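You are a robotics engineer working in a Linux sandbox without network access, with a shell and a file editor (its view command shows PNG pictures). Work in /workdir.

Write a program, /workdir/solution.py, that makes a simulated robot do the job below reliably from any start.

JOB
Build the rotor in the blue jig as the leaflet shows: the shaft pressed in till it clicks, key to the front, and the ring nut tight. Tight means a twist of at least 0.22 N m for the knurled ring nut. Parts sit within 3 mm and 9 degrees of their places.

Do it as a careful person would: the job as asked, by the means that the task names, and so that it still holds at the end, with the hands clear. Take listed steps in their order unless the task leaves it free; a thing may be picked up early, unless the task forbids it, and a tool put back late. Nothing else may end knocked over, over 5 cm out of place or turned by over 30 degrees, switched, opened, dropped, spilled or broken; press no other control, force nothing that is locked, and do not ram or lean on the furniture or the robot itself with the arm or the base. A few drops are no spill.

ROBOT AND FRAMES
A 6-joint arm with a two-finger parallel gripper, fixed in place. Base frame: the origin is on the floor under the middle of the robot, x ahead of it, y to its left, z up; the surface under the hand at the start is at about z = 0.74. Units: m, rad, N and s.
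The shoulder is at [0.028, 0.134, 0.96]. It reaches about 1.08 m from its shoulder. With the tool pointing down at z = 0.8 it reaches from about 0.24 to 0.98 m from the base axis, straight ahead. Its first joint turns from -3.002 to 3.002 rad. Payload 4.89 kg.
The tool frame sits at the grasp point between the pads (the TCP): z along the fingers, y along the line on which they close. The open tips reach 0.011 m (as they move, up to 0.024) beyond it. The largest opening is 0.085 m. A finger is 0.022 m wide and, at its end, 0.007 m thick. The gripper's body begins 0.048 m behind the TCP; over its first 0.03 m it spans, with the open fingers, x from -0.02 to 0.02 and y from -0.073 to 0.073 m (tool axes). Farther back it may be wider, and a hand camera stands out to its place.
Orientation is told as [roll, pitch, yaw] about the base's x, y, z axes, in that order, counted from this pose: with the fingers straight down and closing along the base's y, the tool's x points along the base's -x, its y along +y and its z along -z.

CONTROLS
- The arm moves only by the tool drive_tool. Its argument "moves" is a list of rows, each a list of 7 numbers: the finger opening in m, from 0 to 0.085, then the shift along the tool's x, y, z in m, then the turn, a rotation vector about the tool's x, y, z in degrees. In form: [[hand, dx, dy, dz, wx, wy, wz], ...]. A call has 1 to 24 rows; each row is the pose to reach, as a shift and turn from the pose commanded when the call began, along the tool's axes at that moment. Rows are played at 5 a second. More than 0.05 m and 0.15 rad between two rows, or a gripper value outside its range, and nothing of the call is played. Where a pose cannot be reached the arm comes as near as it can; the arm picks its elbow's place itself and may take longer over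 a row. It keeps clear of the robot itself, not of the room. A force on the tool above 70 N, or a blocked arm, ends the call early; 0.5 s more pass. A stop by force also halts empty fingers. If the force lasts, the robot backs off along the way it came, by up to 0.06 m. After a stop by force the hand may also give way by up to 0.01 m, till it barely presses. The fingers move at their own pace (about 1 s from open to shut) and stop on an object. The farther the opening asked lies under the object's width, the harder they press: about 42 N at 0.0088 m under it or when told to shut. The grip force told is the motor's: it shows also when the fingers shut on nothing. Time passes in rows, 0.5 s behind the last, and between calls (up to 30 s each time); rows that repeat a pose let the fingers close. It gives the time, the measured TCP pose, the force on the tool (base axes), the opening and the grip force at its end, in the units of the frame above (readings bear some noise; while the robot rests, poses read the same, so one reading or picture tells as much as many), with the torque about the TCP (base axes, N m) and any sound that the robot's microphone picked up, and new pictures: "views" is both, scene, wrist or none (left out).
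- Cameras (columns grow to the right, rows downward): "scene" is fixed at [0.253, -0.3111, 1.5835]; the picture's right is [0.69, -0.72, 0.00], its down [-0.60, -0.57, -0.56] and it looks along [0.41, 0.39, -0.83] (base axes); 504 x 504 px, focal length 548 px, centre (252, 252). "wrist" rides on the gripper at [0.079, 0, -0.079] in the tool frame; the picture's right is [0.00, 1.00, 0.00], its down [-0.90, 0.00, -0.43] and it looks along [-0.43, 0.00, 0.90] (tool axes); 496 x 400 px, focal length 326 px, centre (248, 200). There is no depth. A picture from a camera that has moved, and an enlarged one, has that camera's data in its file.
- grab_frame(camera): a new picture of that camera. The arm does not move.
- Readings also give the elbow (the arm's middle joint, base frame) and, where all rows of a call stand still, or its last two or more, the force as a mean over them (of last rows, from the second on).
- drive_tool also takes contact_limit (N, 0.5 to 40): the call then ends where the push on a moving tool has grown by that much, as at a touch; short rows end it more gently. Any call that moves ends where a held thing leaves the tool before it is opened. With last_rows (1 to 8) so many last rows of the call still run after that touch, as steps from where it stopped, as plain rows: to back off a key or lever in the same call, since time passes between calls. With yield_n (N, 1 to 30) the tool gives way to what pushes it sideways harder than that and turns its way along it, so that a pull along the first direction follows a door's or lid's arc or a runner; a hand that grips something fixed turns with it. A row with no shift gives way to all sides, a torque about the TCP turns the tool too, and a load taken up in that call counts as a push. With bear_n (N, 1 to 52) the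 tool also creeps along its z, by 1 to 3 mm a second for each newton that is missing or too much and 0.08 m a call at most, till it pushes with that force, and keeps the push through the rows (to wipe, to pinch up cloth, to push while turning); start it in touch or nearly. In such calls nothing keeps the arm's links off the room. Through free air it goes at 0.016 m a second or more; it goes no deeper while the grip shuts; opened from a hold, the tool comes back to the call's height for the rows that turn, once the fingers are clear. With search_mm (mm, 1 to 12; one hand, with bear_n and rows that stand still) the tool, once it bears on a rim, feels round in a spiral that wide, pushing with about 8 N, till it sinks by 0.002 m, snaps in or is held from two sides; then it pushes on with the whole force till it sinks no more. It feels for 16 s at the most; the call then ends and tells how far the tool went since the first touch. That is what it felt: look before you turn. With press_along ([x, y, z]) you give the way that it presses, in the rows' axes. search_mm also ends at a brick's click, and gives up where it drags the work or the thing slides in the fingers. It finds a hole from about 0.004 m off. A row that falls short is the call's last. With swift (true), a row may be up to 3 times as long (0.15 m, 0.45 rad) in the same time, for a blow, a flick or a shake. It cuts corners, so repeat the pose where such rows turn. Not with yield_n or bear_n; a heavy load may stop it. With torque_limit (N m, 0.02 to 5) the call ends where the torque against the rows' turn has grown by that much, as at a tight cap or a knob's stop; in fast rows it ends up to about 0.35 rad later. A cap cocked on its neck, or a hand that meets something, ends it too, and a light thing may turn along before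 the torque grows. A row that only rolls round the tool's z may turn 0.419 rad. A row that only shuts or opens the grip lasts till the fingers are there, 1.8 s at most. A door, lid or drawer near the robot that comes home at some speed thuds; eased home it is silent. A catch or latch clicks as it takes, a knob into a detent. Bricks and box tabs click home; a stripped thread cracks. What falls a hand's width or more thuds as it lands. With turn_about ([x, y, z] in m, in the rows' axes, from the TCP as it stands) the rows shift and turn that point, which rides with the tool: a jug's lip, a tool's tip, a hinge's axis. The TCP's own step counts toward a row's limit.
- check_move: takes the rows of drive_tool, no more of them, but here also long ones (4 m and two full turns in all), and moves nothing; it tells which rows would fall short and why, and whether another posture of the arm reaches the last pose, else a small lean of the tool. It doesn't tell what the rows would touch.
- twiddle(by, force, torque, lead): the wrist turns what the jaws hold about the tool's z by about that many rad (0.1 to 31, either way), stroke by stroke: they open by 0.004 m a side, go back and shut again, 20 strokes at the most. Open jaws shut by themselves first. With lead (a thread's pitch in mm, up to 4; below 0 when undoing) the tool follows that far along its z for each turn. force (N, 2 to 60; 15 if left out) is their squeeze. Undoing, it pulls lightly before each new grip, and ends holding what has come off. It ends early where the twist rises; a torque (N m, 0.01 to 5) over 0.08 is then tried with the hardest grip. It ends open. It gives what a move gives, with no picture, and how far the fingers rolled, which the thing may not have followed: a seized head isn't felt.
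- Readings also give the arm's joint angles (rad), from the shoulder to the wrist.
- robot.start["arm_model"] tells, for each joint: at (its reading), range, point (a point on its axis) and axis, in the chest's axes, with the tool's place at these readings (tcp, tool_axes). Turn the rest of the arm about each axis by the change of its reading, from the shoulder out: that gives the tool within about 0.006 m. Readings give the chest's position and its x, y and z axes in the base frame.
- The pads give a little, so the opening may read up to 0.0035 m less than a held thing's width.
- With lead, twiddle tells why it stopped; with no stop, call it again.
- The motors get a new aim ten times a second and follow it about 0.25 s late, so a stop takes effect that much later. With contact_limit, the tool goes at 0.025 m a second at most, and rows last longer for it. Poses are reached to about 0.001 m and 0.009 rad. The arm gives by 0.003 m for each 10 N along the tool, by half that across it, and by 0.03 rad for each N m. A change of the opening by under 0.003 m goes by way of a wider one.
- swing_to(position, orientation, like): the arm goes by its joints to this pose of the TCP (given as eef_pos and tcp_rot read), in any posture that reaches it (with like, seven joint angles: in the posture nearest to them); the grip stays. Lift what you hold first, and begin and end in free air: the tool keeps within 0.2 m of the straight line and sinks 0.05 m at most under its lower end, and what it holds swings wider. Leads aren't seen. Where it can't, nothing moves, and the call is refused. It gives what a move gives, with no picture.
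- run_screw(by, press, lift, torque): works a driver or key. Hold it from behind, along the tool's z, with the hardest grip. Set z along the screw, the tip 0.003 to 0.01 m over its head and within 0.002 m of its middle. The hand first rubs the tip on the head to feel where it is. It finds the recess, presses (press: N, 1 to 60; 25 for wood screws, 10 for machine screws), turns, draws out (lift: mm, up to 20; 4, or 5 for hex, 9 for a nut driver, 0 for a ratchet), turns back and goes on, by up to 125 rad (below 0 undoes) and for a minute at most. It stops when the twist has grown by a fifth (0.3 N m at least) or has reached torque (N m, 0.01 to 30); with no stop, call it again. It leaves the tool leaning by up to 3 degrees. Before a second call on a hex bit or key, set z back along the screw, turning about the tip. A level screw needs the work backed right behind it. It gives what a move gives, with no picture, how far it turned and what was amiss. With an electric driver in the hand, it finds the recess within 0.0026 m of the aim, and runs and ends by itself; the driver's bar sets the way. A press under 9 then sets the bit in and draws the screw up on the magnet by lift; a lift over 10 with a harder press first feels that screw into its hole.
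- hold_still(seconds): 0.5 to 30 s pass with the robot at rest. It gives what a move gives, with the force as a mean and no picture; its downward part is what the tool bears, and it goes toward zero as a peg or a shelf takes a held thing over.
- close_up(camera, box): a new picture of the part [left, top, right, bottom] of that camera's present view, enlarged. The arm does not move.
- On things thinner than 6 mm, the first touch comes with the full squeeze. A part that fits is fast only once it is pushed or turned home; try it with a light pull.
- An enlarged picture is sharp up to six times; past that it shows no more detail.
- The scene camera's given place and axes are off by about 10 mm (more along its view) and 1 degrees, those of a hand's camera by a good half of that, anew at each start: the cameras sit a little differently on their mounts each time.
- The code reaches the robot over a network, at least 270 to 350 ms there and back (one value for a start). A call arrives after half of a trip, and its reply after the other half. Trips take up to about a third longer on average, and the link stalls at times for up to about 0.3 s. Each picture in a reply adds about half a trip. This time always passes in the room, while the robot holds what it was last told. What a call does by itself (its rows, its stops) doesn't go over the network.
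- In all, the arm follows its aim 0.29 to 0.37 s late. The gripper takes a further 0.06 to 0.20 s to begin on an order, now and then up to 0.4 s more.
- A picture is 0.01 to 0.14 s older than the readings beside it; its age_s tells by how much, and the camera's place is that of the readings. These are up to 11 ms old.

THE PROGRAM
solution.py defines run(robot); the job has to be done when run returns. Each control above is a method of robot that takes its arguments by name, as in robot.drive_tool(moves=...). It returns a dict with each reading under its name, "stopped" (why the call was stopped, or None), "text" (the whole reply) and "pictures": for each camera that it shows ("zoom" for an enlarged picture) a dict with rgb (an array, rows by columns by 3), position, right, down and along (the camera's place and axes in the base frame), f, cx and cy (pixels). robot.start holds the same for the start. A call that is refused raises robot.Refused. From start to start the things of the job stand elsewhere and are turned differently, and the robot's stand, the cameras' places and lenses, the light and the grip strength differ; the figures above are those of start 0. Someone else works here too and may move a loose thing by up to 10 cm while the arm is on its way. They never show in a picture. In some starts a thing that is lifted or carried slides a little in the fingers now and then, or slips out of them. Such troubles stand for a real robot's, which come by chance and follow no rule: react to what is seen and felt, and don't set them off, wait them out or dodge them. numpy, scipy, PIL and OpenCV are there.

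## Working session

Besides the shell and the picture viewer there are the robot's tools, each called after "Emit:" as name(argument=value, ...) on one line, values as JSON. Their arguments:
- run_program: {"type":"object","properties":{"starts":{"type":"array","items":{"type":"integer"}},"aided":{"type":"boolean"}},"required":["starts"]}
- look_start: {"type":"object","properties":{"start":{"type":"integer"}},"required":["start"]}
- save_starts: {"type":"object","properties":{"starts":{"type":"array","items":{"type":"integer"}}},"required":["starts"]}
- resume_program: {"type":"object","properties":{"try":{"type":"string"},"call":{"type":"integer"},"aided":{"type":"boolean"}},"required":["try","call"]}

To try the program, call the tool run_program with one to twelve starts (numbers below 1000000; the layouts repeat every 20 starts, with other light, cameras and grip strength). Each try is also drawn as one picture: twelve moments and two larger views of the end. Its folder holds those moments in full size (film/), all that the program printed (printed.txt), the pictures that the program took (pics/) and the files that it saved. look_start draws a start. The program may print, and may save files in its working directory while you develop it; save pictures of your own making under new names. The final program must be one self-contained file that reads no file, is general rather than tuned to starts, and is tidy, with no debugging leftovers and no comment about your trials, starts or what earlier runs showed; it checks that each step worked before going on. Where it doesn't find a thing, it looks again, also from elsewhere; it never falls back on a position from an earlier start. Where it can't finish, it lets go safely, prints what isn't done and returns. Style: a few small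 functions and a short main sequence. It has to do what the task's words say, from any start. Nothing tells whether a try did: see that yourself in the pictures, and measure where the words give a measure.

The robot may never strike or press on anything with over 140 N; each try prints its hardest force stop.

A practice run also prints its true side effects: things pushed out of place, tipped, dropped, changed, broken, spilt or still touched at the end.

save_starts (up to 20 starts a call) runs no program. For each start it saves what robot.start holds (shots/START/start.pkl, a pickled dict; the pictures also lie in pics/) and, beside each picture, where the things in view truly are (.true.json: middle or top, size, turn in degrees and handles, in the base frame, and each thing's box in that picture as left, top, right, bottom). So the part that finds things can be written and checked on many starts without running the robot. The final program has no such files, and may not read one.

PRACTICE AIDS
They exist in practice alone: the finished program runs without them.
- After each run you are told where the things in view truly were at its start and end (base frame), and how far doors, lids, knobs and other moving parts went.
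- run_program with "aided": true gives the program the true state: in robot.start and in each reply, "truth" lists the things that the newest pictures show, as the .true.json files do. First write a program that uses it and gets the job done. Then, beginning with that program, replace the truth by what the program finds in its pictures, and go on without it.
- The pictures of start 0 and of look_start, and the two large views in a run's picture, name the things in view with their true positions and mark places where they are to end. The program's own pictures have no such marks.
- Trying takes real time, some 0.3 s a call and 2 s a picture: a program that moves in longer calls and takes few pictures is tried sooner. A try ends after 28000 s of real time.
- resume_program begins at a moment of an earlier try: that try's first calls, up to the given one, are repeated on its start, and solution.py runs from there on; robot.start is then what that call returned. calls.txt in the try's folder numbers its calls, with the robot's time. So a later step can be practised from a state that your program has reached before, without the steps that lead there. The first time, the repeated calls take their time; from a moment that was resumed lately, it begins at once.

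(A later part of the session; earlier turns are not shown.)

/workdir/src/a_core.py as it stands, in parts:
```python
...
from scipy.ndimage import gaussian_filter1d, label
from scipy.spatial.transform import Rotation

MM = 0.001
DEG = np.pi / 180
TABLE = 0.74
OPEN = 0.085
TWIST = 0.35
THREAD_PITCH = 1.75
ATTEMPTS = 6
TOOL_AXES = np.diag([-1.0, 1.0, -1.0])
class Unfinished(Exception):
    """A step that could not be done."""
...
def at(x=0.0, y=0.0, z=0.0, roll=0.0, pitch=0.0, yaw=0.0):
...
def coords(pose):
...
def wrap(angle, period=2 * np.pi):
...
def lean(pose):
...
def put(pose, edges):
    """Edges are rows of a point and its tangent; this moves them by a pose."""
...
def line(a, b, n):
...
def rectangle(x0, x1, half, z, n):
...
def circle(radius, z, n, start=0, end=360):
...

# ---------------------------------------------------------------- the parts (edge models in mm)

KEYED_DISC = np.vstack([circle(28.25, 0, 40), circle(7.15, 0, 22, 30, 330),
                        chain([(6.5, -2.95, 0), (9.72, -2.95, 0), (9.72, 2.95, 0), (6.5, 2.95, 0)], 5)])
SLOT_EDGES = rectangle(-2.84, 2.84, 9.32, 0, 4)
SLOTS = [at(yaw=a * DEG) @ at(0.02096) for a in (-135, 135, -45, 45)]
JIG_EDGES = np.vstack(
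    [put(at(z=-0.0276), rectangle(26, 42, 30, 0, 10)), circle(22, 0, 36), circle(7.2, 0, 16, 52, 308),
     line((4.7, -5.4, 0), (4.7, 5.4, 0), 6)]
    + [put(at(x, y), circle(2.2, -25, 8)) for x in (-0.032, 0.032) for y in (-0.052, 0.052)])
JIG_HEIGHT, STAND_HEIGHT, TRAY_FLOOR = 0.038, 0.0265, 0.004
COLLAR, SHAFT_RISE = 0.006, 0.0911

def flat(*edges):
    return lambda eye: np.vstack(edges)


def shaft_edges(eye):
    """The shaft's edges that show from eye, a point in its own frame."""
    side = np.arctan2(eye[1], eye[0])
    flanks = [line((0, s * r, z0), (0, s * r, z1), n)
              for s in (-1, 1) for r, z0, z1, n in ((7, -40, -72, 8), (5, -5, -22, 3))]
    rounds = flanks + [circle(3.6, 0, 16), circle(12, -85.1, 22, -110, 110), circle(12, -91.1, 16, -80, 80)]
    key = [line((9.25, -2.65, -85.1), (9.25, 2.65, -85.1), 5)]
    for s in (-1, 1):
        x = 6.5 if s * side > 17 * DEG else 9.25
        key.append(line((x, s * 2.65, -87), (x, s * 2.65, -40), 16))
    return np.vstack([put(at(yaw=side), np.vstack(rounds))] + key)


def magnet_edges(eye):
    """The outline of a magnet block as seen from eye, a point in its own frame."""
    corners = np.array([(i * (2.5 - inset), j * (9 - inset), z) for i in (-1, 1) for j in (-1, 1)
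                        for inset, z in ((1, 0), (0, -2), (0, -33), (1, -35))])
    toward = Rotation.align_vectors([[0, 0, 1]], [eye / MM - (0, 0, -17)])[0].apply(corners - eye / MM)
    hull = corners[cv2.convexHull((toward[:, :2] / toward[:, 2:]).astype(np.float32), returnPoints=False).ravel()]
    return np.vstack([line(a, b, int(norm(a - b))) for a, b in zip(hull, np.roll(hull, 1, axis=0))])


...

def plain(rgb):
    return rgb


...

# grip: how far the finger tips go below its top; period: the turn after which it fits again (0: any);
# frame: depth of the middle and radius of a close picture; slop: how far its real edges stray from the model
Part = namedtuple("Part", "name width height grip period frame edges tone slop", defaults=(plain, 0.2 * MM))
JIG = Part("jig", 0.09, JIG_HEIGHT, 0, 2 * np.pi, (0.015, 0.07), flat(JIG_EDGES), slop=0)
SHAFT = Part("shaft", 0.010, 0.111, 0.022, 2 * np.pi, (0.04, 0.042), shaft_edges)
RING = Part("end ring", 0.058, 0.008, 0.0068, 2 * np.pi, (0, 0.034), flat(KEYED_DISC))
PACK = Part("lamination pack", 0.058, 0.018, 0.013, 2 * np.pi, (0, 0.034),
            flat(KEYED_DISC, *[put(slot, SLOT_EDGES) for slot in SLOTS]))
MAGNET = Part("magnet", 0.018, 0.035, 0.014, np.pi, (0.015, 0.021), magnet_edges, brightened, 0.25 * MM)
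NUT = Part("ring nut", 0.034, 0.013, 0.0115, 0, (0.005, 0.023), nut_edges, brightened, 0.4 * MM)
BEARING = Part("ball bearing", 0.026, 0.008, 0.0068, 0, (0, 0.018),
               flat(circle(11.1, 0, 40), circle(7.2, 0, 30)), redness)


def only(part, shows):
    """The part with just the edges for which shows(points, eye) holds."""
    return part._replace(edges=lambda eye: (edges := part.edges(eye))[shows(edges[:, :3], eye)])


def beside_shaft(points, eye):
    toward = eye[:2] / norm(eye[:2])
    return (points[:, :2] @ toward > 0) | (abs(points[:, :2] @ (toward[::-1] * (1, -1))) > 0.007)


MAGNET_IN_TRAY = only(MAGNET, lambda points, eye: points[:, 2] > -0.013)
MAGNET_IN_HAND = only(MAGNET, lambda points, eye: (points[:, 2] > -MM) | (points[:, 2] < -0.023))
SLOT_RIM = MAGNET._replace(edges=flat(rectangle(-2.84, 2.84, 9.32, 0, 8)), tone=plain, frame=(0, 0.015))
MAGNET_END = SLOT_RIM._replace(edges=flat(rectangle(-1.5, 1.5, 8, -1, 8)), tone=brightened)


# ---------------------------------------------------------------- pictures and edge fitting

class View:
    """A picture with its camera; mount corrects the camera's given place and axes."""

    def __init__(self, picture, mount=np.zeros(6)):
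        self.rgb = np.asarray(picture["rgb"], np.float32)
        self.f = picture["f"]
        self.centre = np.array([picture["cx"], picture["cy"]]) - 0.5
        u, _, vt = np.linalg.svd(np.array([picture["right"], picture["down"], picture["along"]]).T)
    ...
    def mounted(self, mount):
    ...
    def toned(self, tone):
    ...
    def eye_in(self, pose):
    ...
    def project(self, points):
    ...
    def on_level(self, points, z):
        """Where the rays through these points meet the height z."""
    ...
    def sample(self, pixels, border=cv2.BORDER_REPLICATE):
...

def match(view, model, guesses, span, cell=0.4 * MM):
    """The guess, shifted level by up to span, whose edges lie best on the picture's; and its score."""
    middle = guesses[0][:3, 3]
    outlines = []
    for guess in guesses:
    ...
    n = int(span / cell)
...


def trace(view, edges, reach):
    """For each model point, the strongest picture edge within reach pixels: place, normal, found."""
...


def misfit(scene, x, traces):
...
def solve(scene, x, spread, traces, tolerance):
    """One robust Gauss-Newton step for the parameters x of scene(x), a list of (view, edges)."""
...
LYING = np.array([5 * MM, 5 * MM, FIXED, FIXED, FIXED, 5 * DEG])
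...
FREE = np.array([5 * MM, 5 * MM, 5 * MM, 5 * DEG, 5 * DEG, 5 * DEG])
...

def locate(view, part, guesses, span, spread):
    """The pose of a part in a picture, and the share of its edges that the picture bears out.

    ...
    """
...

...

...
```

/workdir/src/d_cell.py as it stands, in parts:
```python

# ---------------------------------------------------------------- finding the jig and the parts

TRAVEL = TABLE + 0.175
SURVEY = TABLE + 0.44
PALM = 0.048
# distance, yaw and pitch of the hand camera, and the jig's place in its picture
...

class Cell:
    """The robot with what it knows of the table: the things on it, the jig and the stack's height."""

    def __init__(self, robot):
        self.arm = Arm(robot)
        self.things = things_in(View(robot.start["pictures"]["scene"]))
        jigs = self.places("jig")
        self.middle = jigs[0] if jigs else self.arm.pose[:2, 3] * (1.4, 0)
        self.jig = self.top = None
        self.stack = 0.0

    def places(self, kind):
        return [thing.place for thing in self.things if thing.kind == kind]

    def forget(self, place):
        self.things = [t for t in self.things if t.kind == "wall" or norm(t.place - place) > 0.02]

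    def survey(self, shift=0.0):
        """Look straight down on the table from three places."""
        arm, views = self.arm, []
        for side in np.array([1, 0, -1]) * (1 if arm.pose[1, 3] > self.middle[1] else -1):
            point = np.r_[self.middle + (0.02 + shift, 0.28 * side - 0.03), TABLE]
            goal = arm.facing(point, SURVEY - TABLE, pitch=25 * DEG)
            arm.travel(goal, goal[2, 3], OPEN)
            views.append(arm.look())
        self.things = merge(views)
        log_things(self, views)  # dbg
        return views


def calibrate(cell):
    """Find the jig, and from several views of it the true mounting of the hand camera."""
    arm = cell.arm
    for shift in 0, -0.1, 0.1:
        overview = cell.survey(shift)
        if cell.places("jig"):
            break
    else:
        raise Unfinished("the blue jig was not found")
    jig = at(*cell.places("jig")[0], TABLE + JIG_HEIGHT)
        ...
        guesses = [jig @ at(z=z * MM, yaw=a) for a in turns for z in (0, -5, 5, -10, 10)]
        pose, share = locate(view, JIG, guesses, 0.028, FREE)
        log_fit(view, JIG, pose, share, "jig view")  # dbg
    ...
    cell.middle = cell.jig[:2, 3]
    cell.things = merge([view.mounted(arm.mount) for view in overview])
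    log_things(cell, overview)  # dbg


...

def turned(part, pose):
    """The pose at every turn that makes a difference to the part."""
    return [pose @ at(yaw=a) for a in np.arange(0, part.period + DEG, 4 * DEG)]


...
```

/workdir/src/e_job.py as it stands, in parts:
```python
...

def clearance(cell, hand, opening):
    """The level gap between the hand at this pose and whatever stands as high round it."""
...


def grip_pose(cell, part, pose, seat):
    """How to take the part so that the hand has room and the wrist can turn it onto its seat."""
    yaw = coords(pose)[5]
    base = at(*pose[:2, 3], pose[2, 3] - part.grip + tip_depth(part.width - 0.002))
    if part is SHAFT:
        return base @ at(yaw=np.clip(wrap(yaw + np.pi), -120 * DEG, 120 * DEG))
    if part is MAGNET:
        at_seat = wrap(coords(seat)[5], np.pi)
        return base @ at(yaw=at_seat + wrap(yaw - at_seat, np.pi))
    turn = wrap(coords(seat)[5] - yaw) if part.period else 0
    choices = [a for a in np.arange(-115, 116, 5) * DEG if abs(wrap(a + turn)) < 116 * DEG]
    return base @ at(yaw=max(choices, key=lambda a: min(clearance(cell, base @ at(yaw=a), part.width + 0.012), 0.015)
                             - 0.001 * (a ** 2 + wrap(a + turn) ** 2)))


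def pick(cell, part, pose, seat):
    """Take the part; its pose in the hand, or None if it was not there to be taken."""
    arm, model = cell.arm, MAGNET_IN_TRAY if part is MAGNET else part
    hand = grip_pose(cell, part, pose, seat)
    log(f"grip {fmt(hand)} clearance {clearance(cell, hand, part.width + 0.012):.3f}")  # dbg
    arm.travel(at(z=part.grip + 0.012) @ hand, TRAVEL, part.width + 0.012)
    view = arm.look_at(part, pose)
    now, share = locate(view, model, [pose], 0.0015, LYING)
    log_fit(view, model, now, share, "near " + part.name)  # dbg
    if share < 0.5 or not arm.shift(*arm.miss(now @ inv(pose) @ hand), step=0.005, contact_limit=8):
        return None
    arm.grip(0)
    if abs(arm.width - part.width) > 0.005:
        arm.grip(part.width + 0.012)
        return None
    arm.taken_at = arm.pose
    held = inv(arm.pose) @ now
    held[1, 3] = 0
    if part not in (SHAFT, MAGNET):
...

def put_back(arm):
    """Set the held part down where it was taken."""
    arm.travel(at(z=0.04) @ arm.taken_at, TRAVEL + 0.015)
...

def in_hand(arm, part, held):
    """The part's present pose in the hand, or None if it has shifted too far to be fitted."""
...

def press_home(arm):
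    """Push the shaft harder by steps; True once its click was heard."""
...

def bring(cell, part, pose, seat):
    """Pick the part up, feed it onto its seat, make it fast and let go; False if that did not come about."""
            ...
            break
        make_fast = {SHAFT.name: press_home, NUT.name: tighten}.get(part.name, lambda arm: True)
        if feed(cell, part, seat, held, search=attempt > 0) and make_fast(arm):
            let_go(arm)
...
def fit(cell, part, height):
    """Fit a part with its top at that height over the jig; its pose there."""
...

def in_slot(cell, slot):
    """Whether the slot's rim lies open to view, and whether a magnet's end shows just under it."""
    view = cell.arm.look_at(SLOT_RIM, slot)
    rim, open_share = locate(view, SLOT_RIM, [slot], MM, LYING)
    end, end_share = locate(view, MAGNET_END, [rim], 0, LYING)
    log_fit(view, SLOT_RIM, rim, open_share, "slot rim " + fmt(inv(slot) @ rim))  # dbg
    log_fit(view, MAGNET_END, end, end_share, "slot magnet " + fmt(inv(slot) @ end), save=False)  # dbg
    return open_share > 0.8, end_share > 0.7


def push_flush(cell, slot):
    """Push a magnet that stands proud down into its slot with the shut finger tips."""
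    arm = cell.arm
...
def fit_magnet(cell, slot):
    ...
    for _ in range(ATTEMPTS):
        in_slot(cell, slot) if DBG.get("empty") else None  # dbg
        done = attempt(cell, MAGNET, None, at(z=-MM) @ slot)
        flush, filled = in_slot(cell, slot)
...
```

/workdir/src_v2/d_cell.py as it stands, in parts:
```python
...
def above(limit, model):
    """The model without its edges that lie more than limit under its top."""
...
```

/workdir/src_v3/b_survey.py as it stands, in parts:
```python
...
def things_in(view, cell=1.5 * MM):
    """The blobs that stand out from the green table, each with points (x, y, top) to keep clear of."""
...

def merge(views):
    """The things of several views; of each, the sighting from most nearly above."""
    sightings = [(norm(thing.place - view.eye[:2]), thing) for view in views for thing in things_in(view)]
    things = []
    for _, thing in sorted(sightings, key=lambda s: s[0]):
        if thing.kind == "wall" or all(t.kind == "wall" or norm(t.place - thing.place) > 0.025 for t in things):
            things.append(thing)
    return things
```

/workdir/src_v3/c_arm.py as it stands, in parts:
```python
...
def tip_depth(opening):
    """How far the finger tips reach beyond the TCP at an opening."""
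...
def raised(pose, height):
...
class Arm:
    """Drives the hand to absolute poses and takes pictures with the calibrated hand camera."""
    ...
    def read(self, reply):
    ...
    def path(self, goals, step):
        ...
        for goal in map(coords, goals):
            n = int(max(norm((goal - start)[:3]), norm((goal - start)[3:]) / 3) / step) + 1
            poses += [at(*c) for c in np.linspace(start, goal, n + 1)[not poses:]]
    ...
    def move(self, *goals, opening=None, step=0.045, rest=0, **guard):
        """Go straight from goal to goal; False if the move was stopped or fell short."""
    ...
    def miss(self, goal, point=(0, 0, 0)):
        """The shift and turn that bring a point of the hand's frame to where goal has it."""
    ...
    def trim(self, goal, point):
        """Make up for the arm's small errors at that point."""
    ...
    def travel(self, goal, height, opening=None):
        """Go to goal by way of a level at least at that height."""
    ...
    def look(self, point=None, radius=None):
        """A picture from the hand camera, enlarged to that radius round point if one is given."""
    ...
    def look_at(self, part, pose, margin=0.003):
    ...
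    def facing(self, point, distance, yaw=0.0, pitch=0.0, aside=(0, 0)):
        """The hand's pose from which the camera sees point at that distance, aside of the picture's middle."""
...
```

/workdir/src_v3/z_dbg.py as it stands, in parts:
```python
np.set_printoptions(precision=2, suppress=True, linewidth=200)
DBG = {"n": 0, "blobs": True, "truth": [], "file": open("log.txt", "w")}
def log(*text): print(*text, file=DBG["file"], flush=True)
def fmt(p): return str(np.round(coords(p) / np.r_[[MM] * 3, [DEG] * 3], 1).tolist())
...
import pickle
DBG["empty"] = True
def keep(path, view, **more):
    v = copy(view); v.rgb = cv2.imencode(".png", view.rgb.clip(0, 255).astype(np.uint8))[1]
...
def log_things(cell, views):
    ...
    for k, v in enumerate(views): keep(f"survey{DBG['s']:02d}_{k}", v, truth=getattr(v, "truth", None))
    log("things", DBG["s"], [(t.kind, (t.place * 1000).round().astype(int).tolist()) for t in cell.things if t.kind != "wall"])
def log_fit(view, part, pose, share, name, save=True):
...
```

View /workdir/v/a.png

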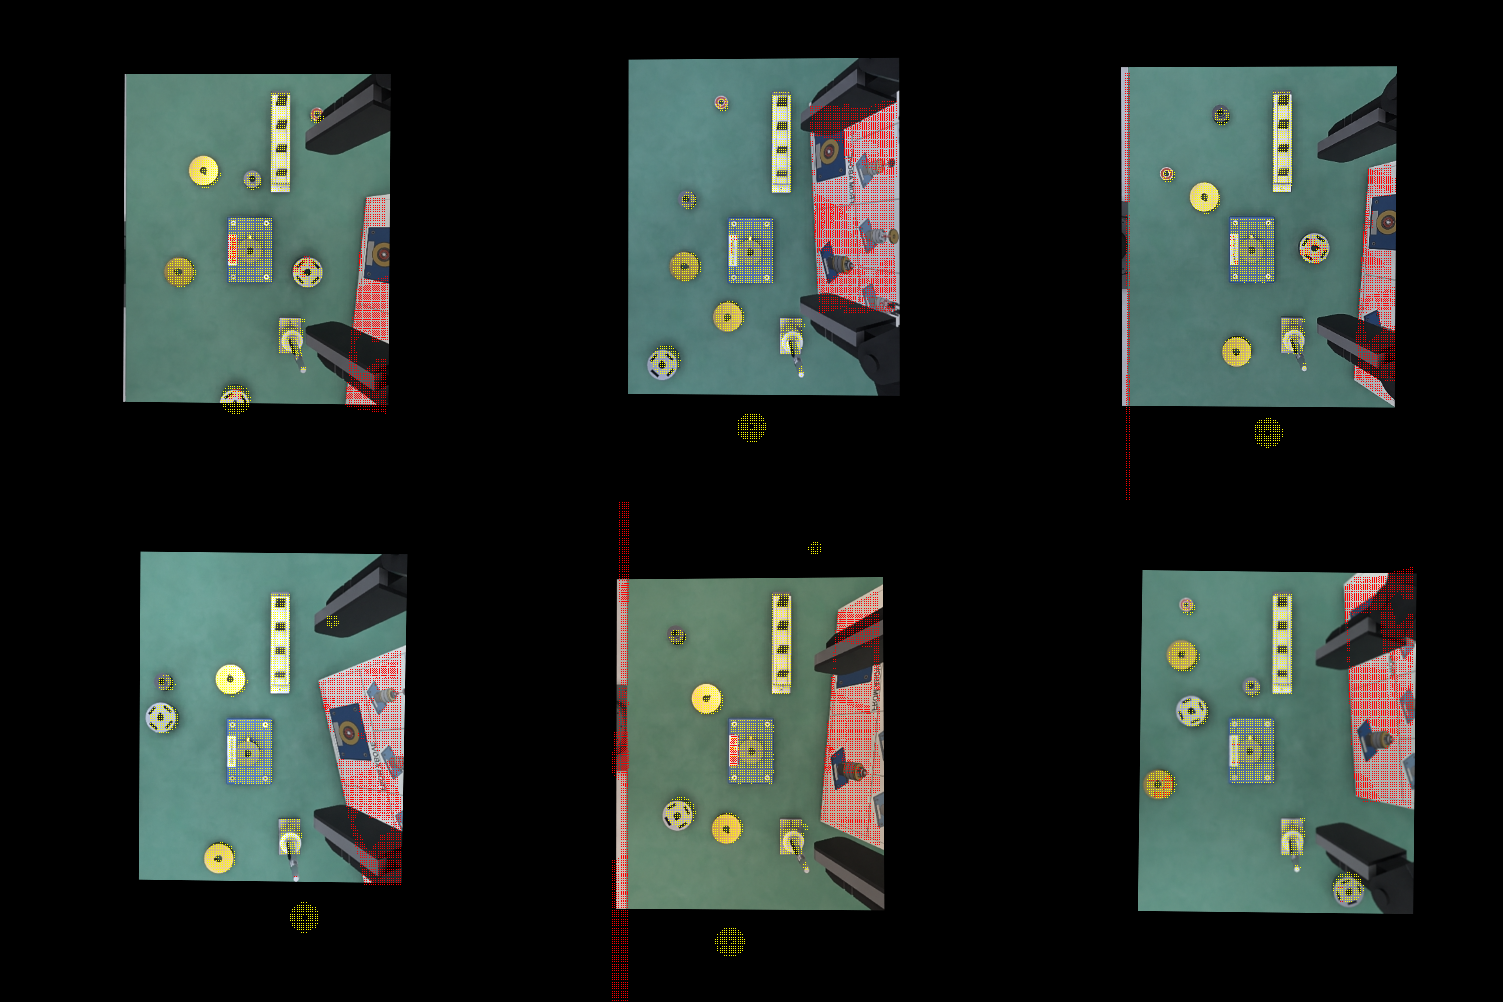

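```bash
cd /workdir && cp -r src src_v3b && python3 - <<'E'
import re
p='src/a_core.py'; s=open(p).read()
s=s.replace("ATTEMPTS = 6","ATTEMPTS = 10")
s=s.replace("from scipy.spatial.transform import Rotation","from scipy.spatial import cKDTree\nfrom scipy.spatial.transform import Rotation")
s=s.replace('''

# ---------------------------------------------------------------- the parts (edge models in mm)
''','''

def fixed(*edges):
    """A model is a function from the eye, a point in its own frame, to the edges that show from there."""
    return lambda eye: np.vstack(edges)


def hull(corners):
    """The model of a convex body: its outline."""
    def outline(eye):
        seen = Rotation.align_vectors([[0, 0, 1]], [eye / MM - corners.mean(0)])[0].apply(corners - eye / MM)
        ring = corners[cv2.convexHull(np.float32(seen[:, :2] / seen[:, 2:]), returnPoints=False).ravel()]
        return np.vstack([line(a, b, int(norm(a - b))) for a, b in zip(ring, np.roll(ring, 1, axis=0))])
    return outline


def lathed(*edges):
    """The model of a round body: edges whose x is turned toward the eye."""
    return lambda eye: put(at(yaw=np.arctan2(eye[1], eye[0])), np.vstack(edges))


# ---------------------------------------------------------------- the parts (edge models in mm)
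''')
a=s.index("\n\ndef flat(*edges)"); b=s.index("\n\ndef shaft_edges")
s=s[:a]+'''SHAFT_PROFILE = [(3.6, 0), (5, -3), (5, -22), (5.6, -32), (7, -34), (7, -85), (12, -85), (12, -91), (7, -91), (7, -110)]
MAGNET_BLOCK = hull(np.array([(i * (2.5 - inset), j * (9 - inset), z) for i in (-1, 1) for j in (-1, 1)
                              for inset, z in ((1, 0), (0, -2), (0, -33), (1, -35))]))
'''+s[b:]
s=s.replace('''    """The shaft's edges that show from eye, a point in its own frame."""''','''    """The model of the upright shaft, with its key more or less toward the eye."""''')
a=s.index("def magnet_edges"); b=s.index("def plain")
s=s[:a]+'''def shaft_outline():
    corners = [(0, r, z) for r, z in SHAFT_PROFILE] + [(0, -r, z) for r, z in SHAFT_PROFILE[::-1]]
    return lathed(*[line(a, b, 1 + int(norm(np.subtract(a, b)) / 2.5)) for a, b in zip(corners, np.roll(corners, 1, 0))])


'''+s[b:]
a=s.index("# grip: how far"); b=s.index("def only(")
s=s[:a]+'''# grip: how far the finger tips go below its top; period: the turn after which it fits again (0: any);
# frame: depth of the middle and radius of a close picture; slop: how far its real edges stray from the model
Part = namedtuple("Part", "name length width height grip period frame edges tone slop", defaults=(plain, 0.2 * MM))
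JIG = Part("jig", 0.09, 0.13, JIG_HEIGHT, 0, 2 * np.pi, (0.015, 0.07), fixed(JIG_EDGES), slop=0)
SHAFT = Part("shaft", 0.010, 0.010, 0.1105, 0.022, 2 * np.pi, (0.04, 0.042), shaft_edges)
RING = Part("end ring", 0.058, 0.058, 0.008, 0.0068, 2 * np.pi, (0, 0.034), fixed(KEYED_DISC))
PACK = Part("lamination pack", 0.058, 0.058, 0.018, 0.013, 2 * np.pi, (0, 0.034),
            fixed(KEYED_DISC, *[put(slot, SLOT_EDGES) for slot in SLOTS]))
MAGNET = Part("magnet", 0.005, 0.018, 0.035, 0.014, np.pi, (0.015, 0.021), MAGNET_BLOCK, brightened, 0.25 * MM)
NUT = Part("ring nut", 0.034, 0.034, 0.013, 0.0115, 0, (0.005, 0.023),
           lathed(circle(6.6, 0, 24), circle(9.1, 0, 12, -80, 80), circle(16.6, -2, 47), circle(16.6, -13, 17, -60, 60)),
           brightened, 0.4 * MM)
BEARING = Part("ball bearing", 0.026, 0.026, 0.008, 0.0068, 0, (0, 0.018),
               fixed(circle(11.1, 0, 40), circle(7.2, 0, 30)), redness)


def laid(part, length, width, height, period, edges, own):
    """The part as it lies after a fall, x toward the end that belongs on top; own is the frame of the edges."""
    return Part(part.name, length, width, height, min(height - MM, height / 2 + 0.006), period, part.frame,
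                lambda eye: put(own, edges((inv(own) @ np.r_[eye, 1])[:3])), brightened, 0.5 * MM)


def on_rim(part, thickness):
    faces = np.vstack([circle(part.width / 2 / MM - 0.4, z / MM, 20) for z in (0, -thickness)])[:, :3] / MM
    return laid(part, thickness, part.width, part.width, np.pi, hull(faces),
                at(thickness / 2, 0, -part.width / 2, pitch=90 * DEG))


SHAFT_SLOPE = 5 * DEG
POSTURES = [
    SHAFT, laid(SHAFT, 0.1105, 0.015, 0.016, 2 * np.pi, shaft_outline(),
                at(z=-0.007, pitch=90 * DEG + SHAFT_SLOPE) @ at(z=0.0555)),
    MAGNET, laid(MAGNET, 0.035, 0.018, 0.005, np.pi, MAGNET_BLOCK, at(0.0175, 0, -0.0025, pitch=90 * DEG)),
    laid(MAGNET, 0.035, 0.005, 0.018, np.pi, MAGNET_BLOCK, at(0.0175, 0, -0.009, pitch=90 * DEG) @ at(yaw=90 * DEG)),
    NUT, NUT._replace(edges=lathed(circle(6.1, 0, 24), circle(16.6, 0, 47), circle(16.6, -11, 17, -60, 60))),
    RING, PACK, BEARING, on_rim(NUT, 0.011), *[on_rim(part, part.height) for part in (RING, PACK, BEARING)]]


'''+s[b:]
s=s.replace('''edges=flat(rectangle(-2.84, 2.84, 9.32, 0, 8)), tone=plain, frame=(0, 0.015))
MAGNET_END = SLOT_RIM._replace(edges=flat(rectangle(-1.5, 1.5, 8, -1, 8)), tone=brightened)
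''','''edges=fixed(rectangle(-2.84, 2.84, 9.32, 0, 8)), tone=plain, frame=(0, 0.015))
''')
a=s.index("def match("); b=s.index("def trace(")
s=s[:a]+'''def edge_scores(view, part, guesses, n, cell):
    """For each guess, how well the part's edges lie on the picture's when it is shifted by up to n cells."""
    middle = guesses[0][:3, 3]
    outlines = []
    for guess in guesses:
        edges = put(guess, part.edges(view.eye_in(guess)))
        points = view.on_level(edges[:, :3], middle[2])
        along = view.on_level(edges[:, :3] + 1e-4 * edges[:, 3:], middle[2]) - points
        bins = np.round(np.arctan2(along[:, 1], along[:, 0]) / (np.pi / 8)).astype(int) % 8
        outlines.append((np.round((points - middle[:2]) / cell).astype(int), bins))
    cells = n + max(abs(points).max() for points, _ in outlines) + 1
    plan = cv2.GaussianBlur(np.log(view.toned(part.tone).plan(middle, cells, cell) + 20), (0, 0), 1.0)
    gx, gy = cv2.Sobel(plan, -1, 1, 0) / 8, cv2.Sobel(plan, -1, 0, 1) / 8
    across = np.array([norm(np.cos(a) * gy - np.sin(a) * gx, axis=2) for a in np.arange(8) * np.pi / 8])
    strength = across ** 3 / (across.max(0) ** 2 + 1e-9) / (across.max(0) + 0.04)
    for points, bins in outlines:
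        yield sum(strength[k, j - n:j + n + 1, i - n:i + n + 1] for (i, j), k in zip(points + cells, bins)) / len(bins)


def match(views, part, guesses, span, cell=0.4 * MM):
    """The guess, shifted level by up to span, that agrees best with the pictures; and its score."""
    n = int(span / cell)
    scores = map(sum, zip(*[edge_scores(view, part, guesses, n, cell) for view in views]))
    score, guess = max(zip(scores, guesses), key=lambda pair: pair[0].max())
    j, i = np.unravel_index(score.argmax(), score.shape)
    return at((i - n) * cell, (j - n) * cell) @ guess, score[j, i]


'''+s[b:]
a=s.index("def locate(")
s=s[:a]+'''def locate(views, part, guesses, span, spread):
    """The pose of a part in the pictures, and the share of its edges that they bear out.

    spread says how far it may shift and turn from the best guess, in level axes with y to the picture's right.
    """
    rough, _ = match(views, part, guesses, span)
    models = [(view.toned(part.tone), part.edges(view.eye_in(rough))) for view in views]
    axes = at(*rough[:3, 3], yaw=np.arctan2(-views[0].axes[0, 0], views[0].axes[1, 0]))
    slop = max(1, part.slop * views[0].f / norm(views[0].eye - rough[:3, 3]))

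    def scene(x):
        return [(view, put(axes @ at(*x) @ inv(axes) @ rough, edges)) for view, edges in models]

    x = np.zeros(6)
    for reach in np.round(np.array([6, 4, 3, 2]) * slop):
        traces = [trace(view, edges, reach) for view, edges in scene(x)]
        x = solve(scene, x, spread, traces, reach)
    share = np.sum(abs(misfit(scene, x, traces)) < slop) / sum(len(edges) for _, edges in models)
    return axes @ at(*x) @ inv(axes) @ rough, share
'''
open(p,'w').write(s)

p='src/b_survey.py'; s=open(p).read()
a=s.index("def merge(")
s=s[:a]+'''def merge(views):
    """The things of several views; of each, the sighting from most nearly above."""
    sightings = [(norm(thing.place - view.eye[:2]), thing) for view in views for thing in things_in(view)]
    things, walls = [], [np.zeros((0, 3))]
    for _, thing in sorted(sightings, key=lambda s: s[0]):
        if thing.kind == "wall":
            walls.append(thing.points)
        elif all(norm(t.place - thing.place) > 0.025 for t in things):
            things.append(thing)
    walls = np.vstack(walls)
    return things, walls[gaps(walls, points_of(things)) > 0.01]


def points_of(things):
    return np.vstack([np.zeros((0, 3))] + [thing.points for thing in things])


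def gaps(points, others):
    """The level distance from each point to the nearest of the others."""
    return cKDTree(others[:, :2]).query(np.asarray(points)[..., :2])[0]
'''
open(p,'w').write(s)

p='src/c_arm.py'; s=open(p).read()
s=s.replace("norm((goal - start)[3:]) / 3)","norm((goal - start)[3:]) / 2.7)")
open(p,'w').write(s)
E
python3 - <<'E'
import re
s=open('/workdir/src/d_cell.py').read()
s=s.replace('''TRAVEL = TABLE + 0.175
''','''TRAVEL = TABLE + 0.175
CARRY = TABLE + 0.205
''')
s=s.replace("finding the jig and the parts","the table and the jig")
a=s.index("class Cell:"); b=s.index("def calibrate")
s=s[:a]+'''class Cell:
    """The robot with what it knows of the table: the things on it, the jig and the stack's height."""

    def __init__(self, robot):
        self.arm = Arm(robot)
        self.take_in([View(robot.start["pictures"]["scene"])])
        jigs = self.places("jig")
        self.middle = jigs[0] if jigs else self.arm.pose[:2, 3] * (1.4, 0)
        self.jig = self.top = None
        self.stack = 0.0

    def take_in(self, views):
        self.views = views
        self.things, self.walls = merge(views)
        log_things(self, views)  # dbg

    def survey(self, shift=0.0):
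        """Look straight down on the table from three places."""
        arm, views = self.arm, []
        for side in np.array([1, 0, -1]) * (1 if arm.pose[1, 3] > self.middle[1] else -1):
            point = np.r_[self.middle + (0.02 + shift, 0.28 * side - 0.03), TABLE]
            goal = arm.facing(point, SURVEY - TABLE, pitch=25 * DEG)
            arm.travel(goal, goal[2, 3], OPEN)
            views.append(arm.look())
        self.take_in(views)

    def places(self, kind):
        return [thing.place for thing in self.things if thing.kind == kind]

    def forget(self, place):
        self.things = [thing for thing in self.things if norm(thing.place - place) > 0.02]

    def obstacles(self):
        """Points (x, y, top) of everything that stands on the table."""
        rotor = put(self.jig, np.vstack([circle(29, self.stack / MM, 24), circle(5, SHAFT_RISE / MM, 6)]))
        return np.vstack([points_of(self.things), self.walls, rotor[:, :3]])


'''+s[b:]
s=s.replace("        overview = cell.survey(shift)\n","        cell.survey(shift)\n")
s=s.replace("pose, share = locate(view, JIG,","pose, share = locate([view], JIG,")
s=s.replace('''    cell.things = merge([view.mounted(arm.mount) for view in overview])
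    log_things(cell, overview)  # dbg
''','''    cell.take_in([view.mounted(arm.mount) for view in cell.views])
''')
s=s[:s.index("\n\ndef turned(")]
open('/workdir/src/d_cell.py','w').write(s)
E
cat > src/e_hold.py <<'E'


# ---------------------------------------------------------------- taking hold and setting down

def clearance(hand, opening, obstacles):
    """The level gap between the hand at this pose and whatever stands as high round it."""
    tip, half = -tip_depth(opening), opening / 2
    outline = [(x, s * y, z) for s in (-1, 1) for x in (-0.011, 0, 0.011) for y, z in (
        (half, tip), (half + 0.008, tip), (half + 0.015, tip + 0.02), (half + 0.03, tip + 0.04), (0.075, PALM))]
    outline += [(x, y, 0.055) for x in (-0.06, -0.11) for y in (-0.03, 0, 0.03)]
    outline = np.array(outline) @ hand[:3, :3].T + hand[:3, 3]
    points = obstacles[norm(obstacles[:, :2] - hand[:2, 3], axis=1) < 0.15]
    distances = norm(outline[:, None, :2] - points[:, :2], axis=2)
    return min(distances[outline[:, 2:] < points[:, 2] + 0.004].min(initial=0.015), 10 * (outline[:, 2].min() - TABLE))


def from_above(part, pose):
    """The hand's pose for a plain grip across the part's width."""
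    return pose @ at(z=tip_depth(part.width - 0.002) - part.grip)


def close_on(arm, width):
    """Shut the fingers; if they do not stop at that width, open them again and return False."""
    arm.grip(0)
    if abs(arm.width - width) > 0.004:
        arm.grip(width + 0.012)
        return False
    arm.taken_at = arm.pose
    return True


def let_go(arm):
    arm.grip(arm.width + 0.012)
    arm.taken_at = None


def set_down(arm, hand):
    """Carry what is held to this pose of the hand, lower it till it touches and let go."""
    arm.travel(at(z=0.035) @ hand, CARRY)
    arm.move(at(z=-0.004) @ hand, step=0.002, contact_limit=4)
    let_go(arm)


def move_over(arm, width, start, end):
    """Take a thing of that width at one pose of the hand and set it down at another."""
    arm.travel(at(z=0.035) @ start, CARRY, width + 0.012)
    arm.move(start, step=0.003, contact_limit=5)
    if close_on(arm, width):
        set_down(arm, end @ inv(start) @ arm.pose)


# ---------------------------------------------------------------- setting a fallen part upright

def free_spot(cell):
    """The most open place in front of the jig; its x points sideways, away from the robot's middle."""
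    spots = cell.middle + [(x, y) for x in (-0.15, -0.17) for y in np.arange(-0.3, 0.31, 0.02)]
    room = np.minimum(gaps(spots * (1, 0.55), cell.obstacles() * (1, 0.55, 1)), 0.08)
    spot = spots[np.argmax(room - 0.02 * abs(spots - cell.middle)[:, 1])]
    return at(*spot, TABLE, yaw=np.copysign(90 * DEG, spot[1]))


def relocate(cell, shape, pose, spot):
    """Lift the part from where it lies and lay it level on the spot, along the spot's x."""
    obstacles = cell.obstacles()
    inside = (obstacles[:, :2] - pose[:2, 3]) @ pose[:2, :2] / (np.array([shape.length, shape.width]) / 2 + 0.005)
    obstacles = obstacles[norm(inside, ord=3, axis=1) > 1]
    grips = []
    for angle in np.arange(0, 360, 10 if shape.length == shape.width else 90):
        width = shape.width if angle % 180 == 0 else shape.length
        start = from_above(shape._replace(width=width), pose) @ at(yaw=angle * DEG)
        yaw = wrap(coords(spot)[5] + angle * DEG, shape.period) if shape.length != shape.width else 0
        end = from_above(shape._replace(width=width), at(*spot[:2, 3], TABLE + shape.height, yaw=yaw))
        if width < 0.07 and max(abs(coords(start)[5]), abs(yaw)) < 120 * DEG:
            merit = clearance(start, width + 0.012, obstacles) - 0.001 * coords(start)[5] ** 2
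            grips.append((merit - 0.1 * abs(width - shape.width), width, start, end))
    log("relocate", [(round(g[0], 4), g[1], fmt(g[2]), fmt(g[3])) for g in [max(grips, key=lambda g: g[0])]])  # dbg
    move_over(cell.arm, *max(grips, key=lambda grip: grip[0])[1:])


def turn_up(cell, shape, pose, spot):
    """Give the part a quarter turn that brings its x end to the top, with a corner of the slanted pads."""
    turn = 90 * DEG + (SHAFT_SLOPE if shape.name == SHAFT.name else 0)
    corner = at(max(0.013, 0.45 * shape.length) - shape.length / 2, 0, max(MM, shape.height / 2 - 0.015) - shape.height)
    grip = corner @ at(pitch=turn - 30 * DEG) @ at(-0.011, 0, tip_depth(shape.width - 0.002))
    upright = spot @ at(z=shape.length / 2, pitch=-turn) @ at(z=shape.height / 2)
    log("turn up", fmt(pose @ grip), fmt(upright @ grip))  # dbg
    move_over(cell.arm, shape.width, pose @ grip, upright @ grip)
E
cat > src/f_find.py <<'E'


# ---------------------------------------------------------------- finding the parts

def turned(part, pose, step=4 * DEG):
    """The pose at every turn that makes a difference to the part."""
    return [pose @ at(yaw=a) for a in np.arange(0, part.period + DEG, step)]


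def postures(part):
    """The ways in which the part can lie; a pack is tried with the ring's, as it has all of a ring's edges."""
    return [shape for shape in POSTURES if shape.name == part.name] + [PACK] * (part is RING)


def plausible(view, part, shape, pose):
    """Whether a fit is of this part, and if that is a magnet, as dark as one."""
    points = put(pose, shape.edges(view.eye_in(pose)))[:, :3]
    shade = np.median(view.sample(view.project(0.65 * points + 0.35 * points.mean(0))[None]).max(2))
    return shape.name == part.name and (part is not MAGNET or shade < 1.1 * np.median(view.rgb[..., 1]))


def fit_near(views, shape, foot, level):
    """The shape's best pose near foot, and its share: lying level there, or else raised and tilted."""
    rises, tilts = ([0], [0]) if level else (np.arange(0, 0.03, 0.004), np.arange(-24, 25, 8) * DEG)
    guesses = [guess for z in rises for guess in turned(shape, at(*foot) @ at(z=z + shape.height), 8 * DEG)]
    pose, _ = match(views, shape, guesses, 0.025, MM)
    guesses = [pose @ at(z=z, roll=a, pitch=b) for z in ([0] if level else [0, -0.003, 0.003]) for a in tilts for b in tilts]
    pose, _ = match(views, shape, guesses, 0.004, 0.7 * MM)
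    return locate(views, shape, turned(shape, pose), 0.0015, LYING if level else FREE)


def inspect(cell, part, place):
    """Look at a place from two sides: the way the part lies there and its pose, or None."""
    foot = np.r_[place, cell.jig[2, 3] + cell.stack if norm(place - cell.middle) < 0.03 else TABLE]
    radius = max(shape.length for shape in postures(part)) / 2 + 0.025
    views = []
    for yaw in -50 * DEG, 50 * DEG:
        cell.arm.travel(at(*place, TRAVEL, yaw=yaw), TRAVEL, OPEN)
        views.append(cell.arm.look(foot + (0, 0, 0.01), radius))
    for level in True, False:
        fits = [(shape, *fit_near(views, shape, foot, level)) for shape in postures(part)]
        shape, pose, share = max(fits, key=lambda fit: fit[2])
        log_inspect(views, part, foot, level, fits)  # dbg
        if share > 0.7:
            return (shape, pose) if plausible(views[0], part, shape, pose) else None
    return None


def find_loose(cell, part, place):
    """The part's pose once it stands upright and free on the table; it is set so if it lies otherwise."""
    spot = None
    for _ in range(6):
        found = inspect(cell, part, place)
        if found is None:
            return None
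        shape, pose = found
        cell.forget(place)
        level = lean(pose) < DEG and abs(pose[2, 3] - TABLE - shape.height) < MM
        if level and shape is part and gaps(pose[:2, 3], cell.obstacles()) > part.width / 2 + 0.012:
            return find_shaft(cell, part, pose[:2, 3], pose[2, 3]) if part is SHAFT else pose
        spot = free_spot(cell) if spot is None else spot
        along = min(turned(shape, pose, np.pi) if shape.period else [at(*pose[:3, 3], yaw=coords(spot)[5])],
                    key=lambda guess: norm(guess[:3, 0] - spot[:3, 0])) if shape.period < 2 * np.pi else pose
        if level and shape is not part and norm((along - spot)[:2, 3]) < 0.03 and along[:3, 0] @ spot[:3, 0] > 0.94:
            turn_up(cell, shape, along, spot)
        else:
            relocate(cell, shape, pose, spot)
        place = spot[:2, 3]
    return None


def find_shaft(cell, part, place, top=TABLE + STAND_HEIGHT + SHAFT_RISE):
    """The pose of the upright shaft, from the side on which its key shows."""
    guess = at(*place, top)
    for yaw in 0, 120 * DEG, -120 * DEG:
        cell.arm.travel(at(*place, TRAVEL, yaw=yaw), TRAVEL, OPEN)
        view = cell.arm.look_at(part, guess, 0.012)
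        for span in 0.016, 0.003:
            guesses = [at(*guess[:3, 3], yaw=yaw + np.pi + a) for a in np.arange(-64, 65, 4) * DEG]
            guess, share = locate([view], part, guesses, span, LYING)
        log_fit(view, part, guess, share, "find " + part.name)  # dbg
        if share > 0.6:
            return guess
        guess[:2, 3] = place
    return None


def find_magnet(cell, part, place):
    """The first magnet that stands in the tray: a dark stripe across its middle line."""
    arm, top = cell.arm, TABLE + TRAY_FLOOR + part.height
    points = next(t for t in cell.things if t.place is place).points[:, :2]
    along = np.linalg.svd(points - points.mean(0), full_matrices=False)[2][0]
    tray = at(*place, top, yaw=np.arctan2(along[1], along[0]) % np.pi)
    arm.travel(raised(tray @ at(yaw=-np.pi / 2), TRAVEL), TRAVEL, OPEN)
    view = arm.look(tray[:3, 3], 0.085)
    offsets = np.arange(-85, 85) * MM
    strip = np.array([[tray @ (x, y * MM, -0.002, 1) for x in offsets] for y in range(-5, 6)])[..., :3]
    level = gaussian_filter1d(view.sample(view.project(strip)).mean((0, 2)), 1.5)
    stripes, count = label(level < 0.5 * np.median(level))
    log(f"tray stripes {count} min {level.min():.0f} med {np.median(level):.0f}")  # dbg
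    for k in range(1, count + 1):
        pose, share = locate([view], MAGNET_IN_TRAY, [tray @ at(offsets[stripes == k].mean())], 0.002, LYING)
        log_fit(view, MAGNET_IN_TRAY, pose, share, "find " + part.name)  # dbg
        if share > 0.5:
            return at(*pose[:3, 3], yaw=coords(tray)[5])
    return None


def likely_places(cell, part):
    """Where the last survey shows something like the part, also on or against other things."""
    hits = []
    for tile in np.unique(np.round(points_of(cell.things)[:, :2] / 0.05), axis=0) * 0.05:
        view = min(cell.views, key=lambda view: norm(view.eye[:2] - tile))
        for shape in postures(part):
            pose, score = match([view], shape, turned(shape, at(*tile, TABLE + shape.height + 0.003), 6 * DEG), 0.027, MM)
            if plausible(view, part, shape, pose) and norm(pose[:2, 3] - cell.middle) > 0.03:
                hits.append((score, pose[:2, 3]))
    places = []
    for _, place in sorted(hits, key=lambda hit: -hit[0]):
        if all(norm(place - other) > 0.02 for other in places):
            places.append(place)
    log("likely", (np.array(places[:5]) * 1000).round().tolist())  # dbg
    return places[:5] + [cell.middle] * (part is MAGNET)


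def find(cell, part):
    """The pose of such a part, ready to be picked; the table is searched anew if none is where it was."""
    kind, finder = {SHAFT.name: ("stand", find_shaft), MAGNET.name: ("tray", find_magnet)}.get(
        part.name, (part.name, find_loose))
    for shift in None, 0, -0.08, 0.08:
        if shift is not None:
            cell.survey(shift)
        for place in sorted(cell.places(kind), key=lambda place: norm(place - cell.middle)):
            if (pose := finder(cell, part, place)) is not None:
                return pose
        for place in [] if shift is None else likely_places(cell, part):
            if (pose := find_loose(cell, part, place)) is not None:
                return pose
    raise Unfinished(f"no {part.name} was found")
E
git mv 2>/dev/null; mv src/e_job.py src/g_job.py
python3 - <<'E'
p='/workdir/src/g_job.py'; s=open(p).read()
a=s.index("def clearance("); b=s.index("def in_hand(")
s=s[:a]+'''def grip_pose(cell, part, pose, seat):
    """How to take the part so that the hand has room and the wrist can turn it onto its seat."""
    yaw, base = coords(pose)[5], from_above(part, at(*pose[:3, 3]))
    if part is SHAFT:
        return base @ at(yaw=np.clip(wrap(yaw + np.pi), -120 * DEG, 120 * DEG))
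    if part is MAGNET:
        at_seat = wrap(coords(seat)[5], np.pi)
        return base @ at(yaw=at_seat + wrap(yaw - at_seat, np.pi))
    turn, obstacles = wrap(coords(seat)[5] - yaw) if part.period else 0, cell.obstacles()
    choices = [a for a in np.arange(-115, 116, 5) * DEG if abs(wrap(a + turn)) < 116 * DEG]
    return base @ at(yaw=max(choices, key=lambda a: clearance(base @ at(yaw=a), part.width + 0.012, obstacles)
                             - 0.001 * (a ** 2 + wrap(a + turn) ** 2)))


def pick(cell, part, pose, seat):
    """Take the part; its pose in the hand, or None if it was not there to be taken."""
    arm, model = cell.arm, MAGNET_IN_TRAY if part is MAGNET else part
    hand = grip_pose(cell, part, pose, seat)
    log(f"grip {fmt(hand)} clearance {clearance(hand, part.width + 0.012, cell.obstacles()):.3f}")  # dbg
    arm.travel(at(z=part.grip + 0.012) @ hand, TRAVEL, part.width + 0.012)
    view = arm.look_at(part, pose)
    now, share = locate([view], model, [pose], 0.0015, LYING)
    log_fit(view, model, now, share, "near " + part.name)  # dbg
    if share < 0.5 or not arm.shift(*arm.miss(now @ inv(pose) @ hand), step=0.005, contact_limit=8):
        return None
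    if not close_on(arm, part.width):
        return None
    held = inv(arm.pose) @ now
    held[1, 3] = 0
    return held


'''+s[b:]
s=s.replace("locate(view, model,","locate([view], model,")
s=s.replace("    put_back(arm)\n    return False","    set_down(arm, arm.taken_at)\n    return False")
a=s.index("def press_home("); b=s.index("def bring(")
s=s[:a]+'''def press_home(cell):
    """Push the shaft harder by steps; True once its click was heard."""
    for _ in range(3):
        if not re.search("snap|click", cell.arm.heard):
            cell.arm.shift(z=-0.008, step=0.002, contact_limit=14)
    return bool(re.search("snap|click", cell.arm.heard))


def tighten(cell):
    """Run the nut down its thread, then prove with a slow turn that it holds the twist."""
    arm = cell.arm
    low = at(*cell.middle, cell.jig[2, 3] + cell.stack + 0.0055 + tip_depth(NUT.width))
    for _ in range(6):
        arm.taken_at = None
        arm.read(arm.robot.twiddle(by=31, force=15, torque=TWIST, lead=THREAD_PITCH))
        resisted = arm.stopped
        arm.move(low, opening=NUT.width + 0.016, rest=1)
        arm.trim(low, (0, 0, 0))
        if resisted and close_on(arm, NUT.width):
            arm.taken_at = None
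            arm.shift(yaw=-12 * DEG, step=0.003, torque_limit=TWIST)
            log("proof", arm.reply["text"].replace("\\n", " | "))  # dbg
            if "torque" in arm.stopped:
                return True
    raise Unfinished("the ring nut did not come tight")


'''+s[b:]
s=s.replace("lambda arm: True)","lambda cell: True)").replace("make_fast(arm)","make_fast(cell)")
a=s.index("def in_slot("); b=s.index("def push_flush(")
s=s[:a]+'''def in_slot(cell, slot):
    """Whether the slot's rim lies open to view, and whether a magnet's end shows in it between two dark gaps."""
    view = cell.arm.look_at(SLOT_RIM, slot)
    rim, share = locate([view], SLOT_RIM, [slot], MM, LYING)
    across = np.array([[rim @ (x * MM, y * MM, -MM, 1) for x in np.linspace(-2.6, 2.6, 27)] for y in range(-6, 7, 2)])
    level = view.sample(view.project(across[..., :3])).mean(2) + 3
    ridge = level[:, 11:16].mean(1) / np.maximum(level[:, :7].min(1), level[:, -7:].min(1))
    log_fit(view, SLOT_RIM, rim, share, f"slot ridge {np.sort(ridge)[1]:.1f} rim " + fmt(inv(slot) @ rim))  # dbg
    return share > 0.8, np.sort(ridge)[1] > 2


'''+s[b:]
s=s.replace('''        in_slot(cell, slot) if DBG.get("empty") else None  # dbg\n''','')
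s=s.replace('''            put_back(arm)
    arm.travel(raised(arm.pose, TRAVEL + 0.1), TRAVEL + 0.1, OPEN)''','''            set_down(arm, arm.taken_at)
    let_go(arm)
    arm.travel(raised(arm.pose, TRAVEL + 0.1), TRAVEL + 0.1, OPEN)''')
open(p,'w').write(s)
p='/workdir/src/z_dbg.py'; s=open(p).read()
s=s.replace('DBG["empty"] = True\n','').replace('"blobs": True','"blobs": False').replace(' for t in cell.things if t.kind != "wall"]',' for t in cell.things]')
s+='''def log_inspect(views, part, foot, level, fits):
    shape, pose, share = max(fits, key=lambda fit: fit[2])
    k = [s is shape for s in postures(part)].index(True)
    log_fit(views[0], shape, pose, share, f"inspect {part.name} level={level} posture {k} of {[round(float(f[2]), 2) for f in fits]}")
    if level: keep(f"side{DBG['n']:03d}", views[1], pose=pose, part=part.name, foot=foot, edges=put(pose, shape.edges(views[1].eye_in(pose))))
'''
open(p,'w').write(s)
E
./build.sh && grep -n "put_back\|flat(\|magnet_edges" src/*.py
```

```text
(no output)
```

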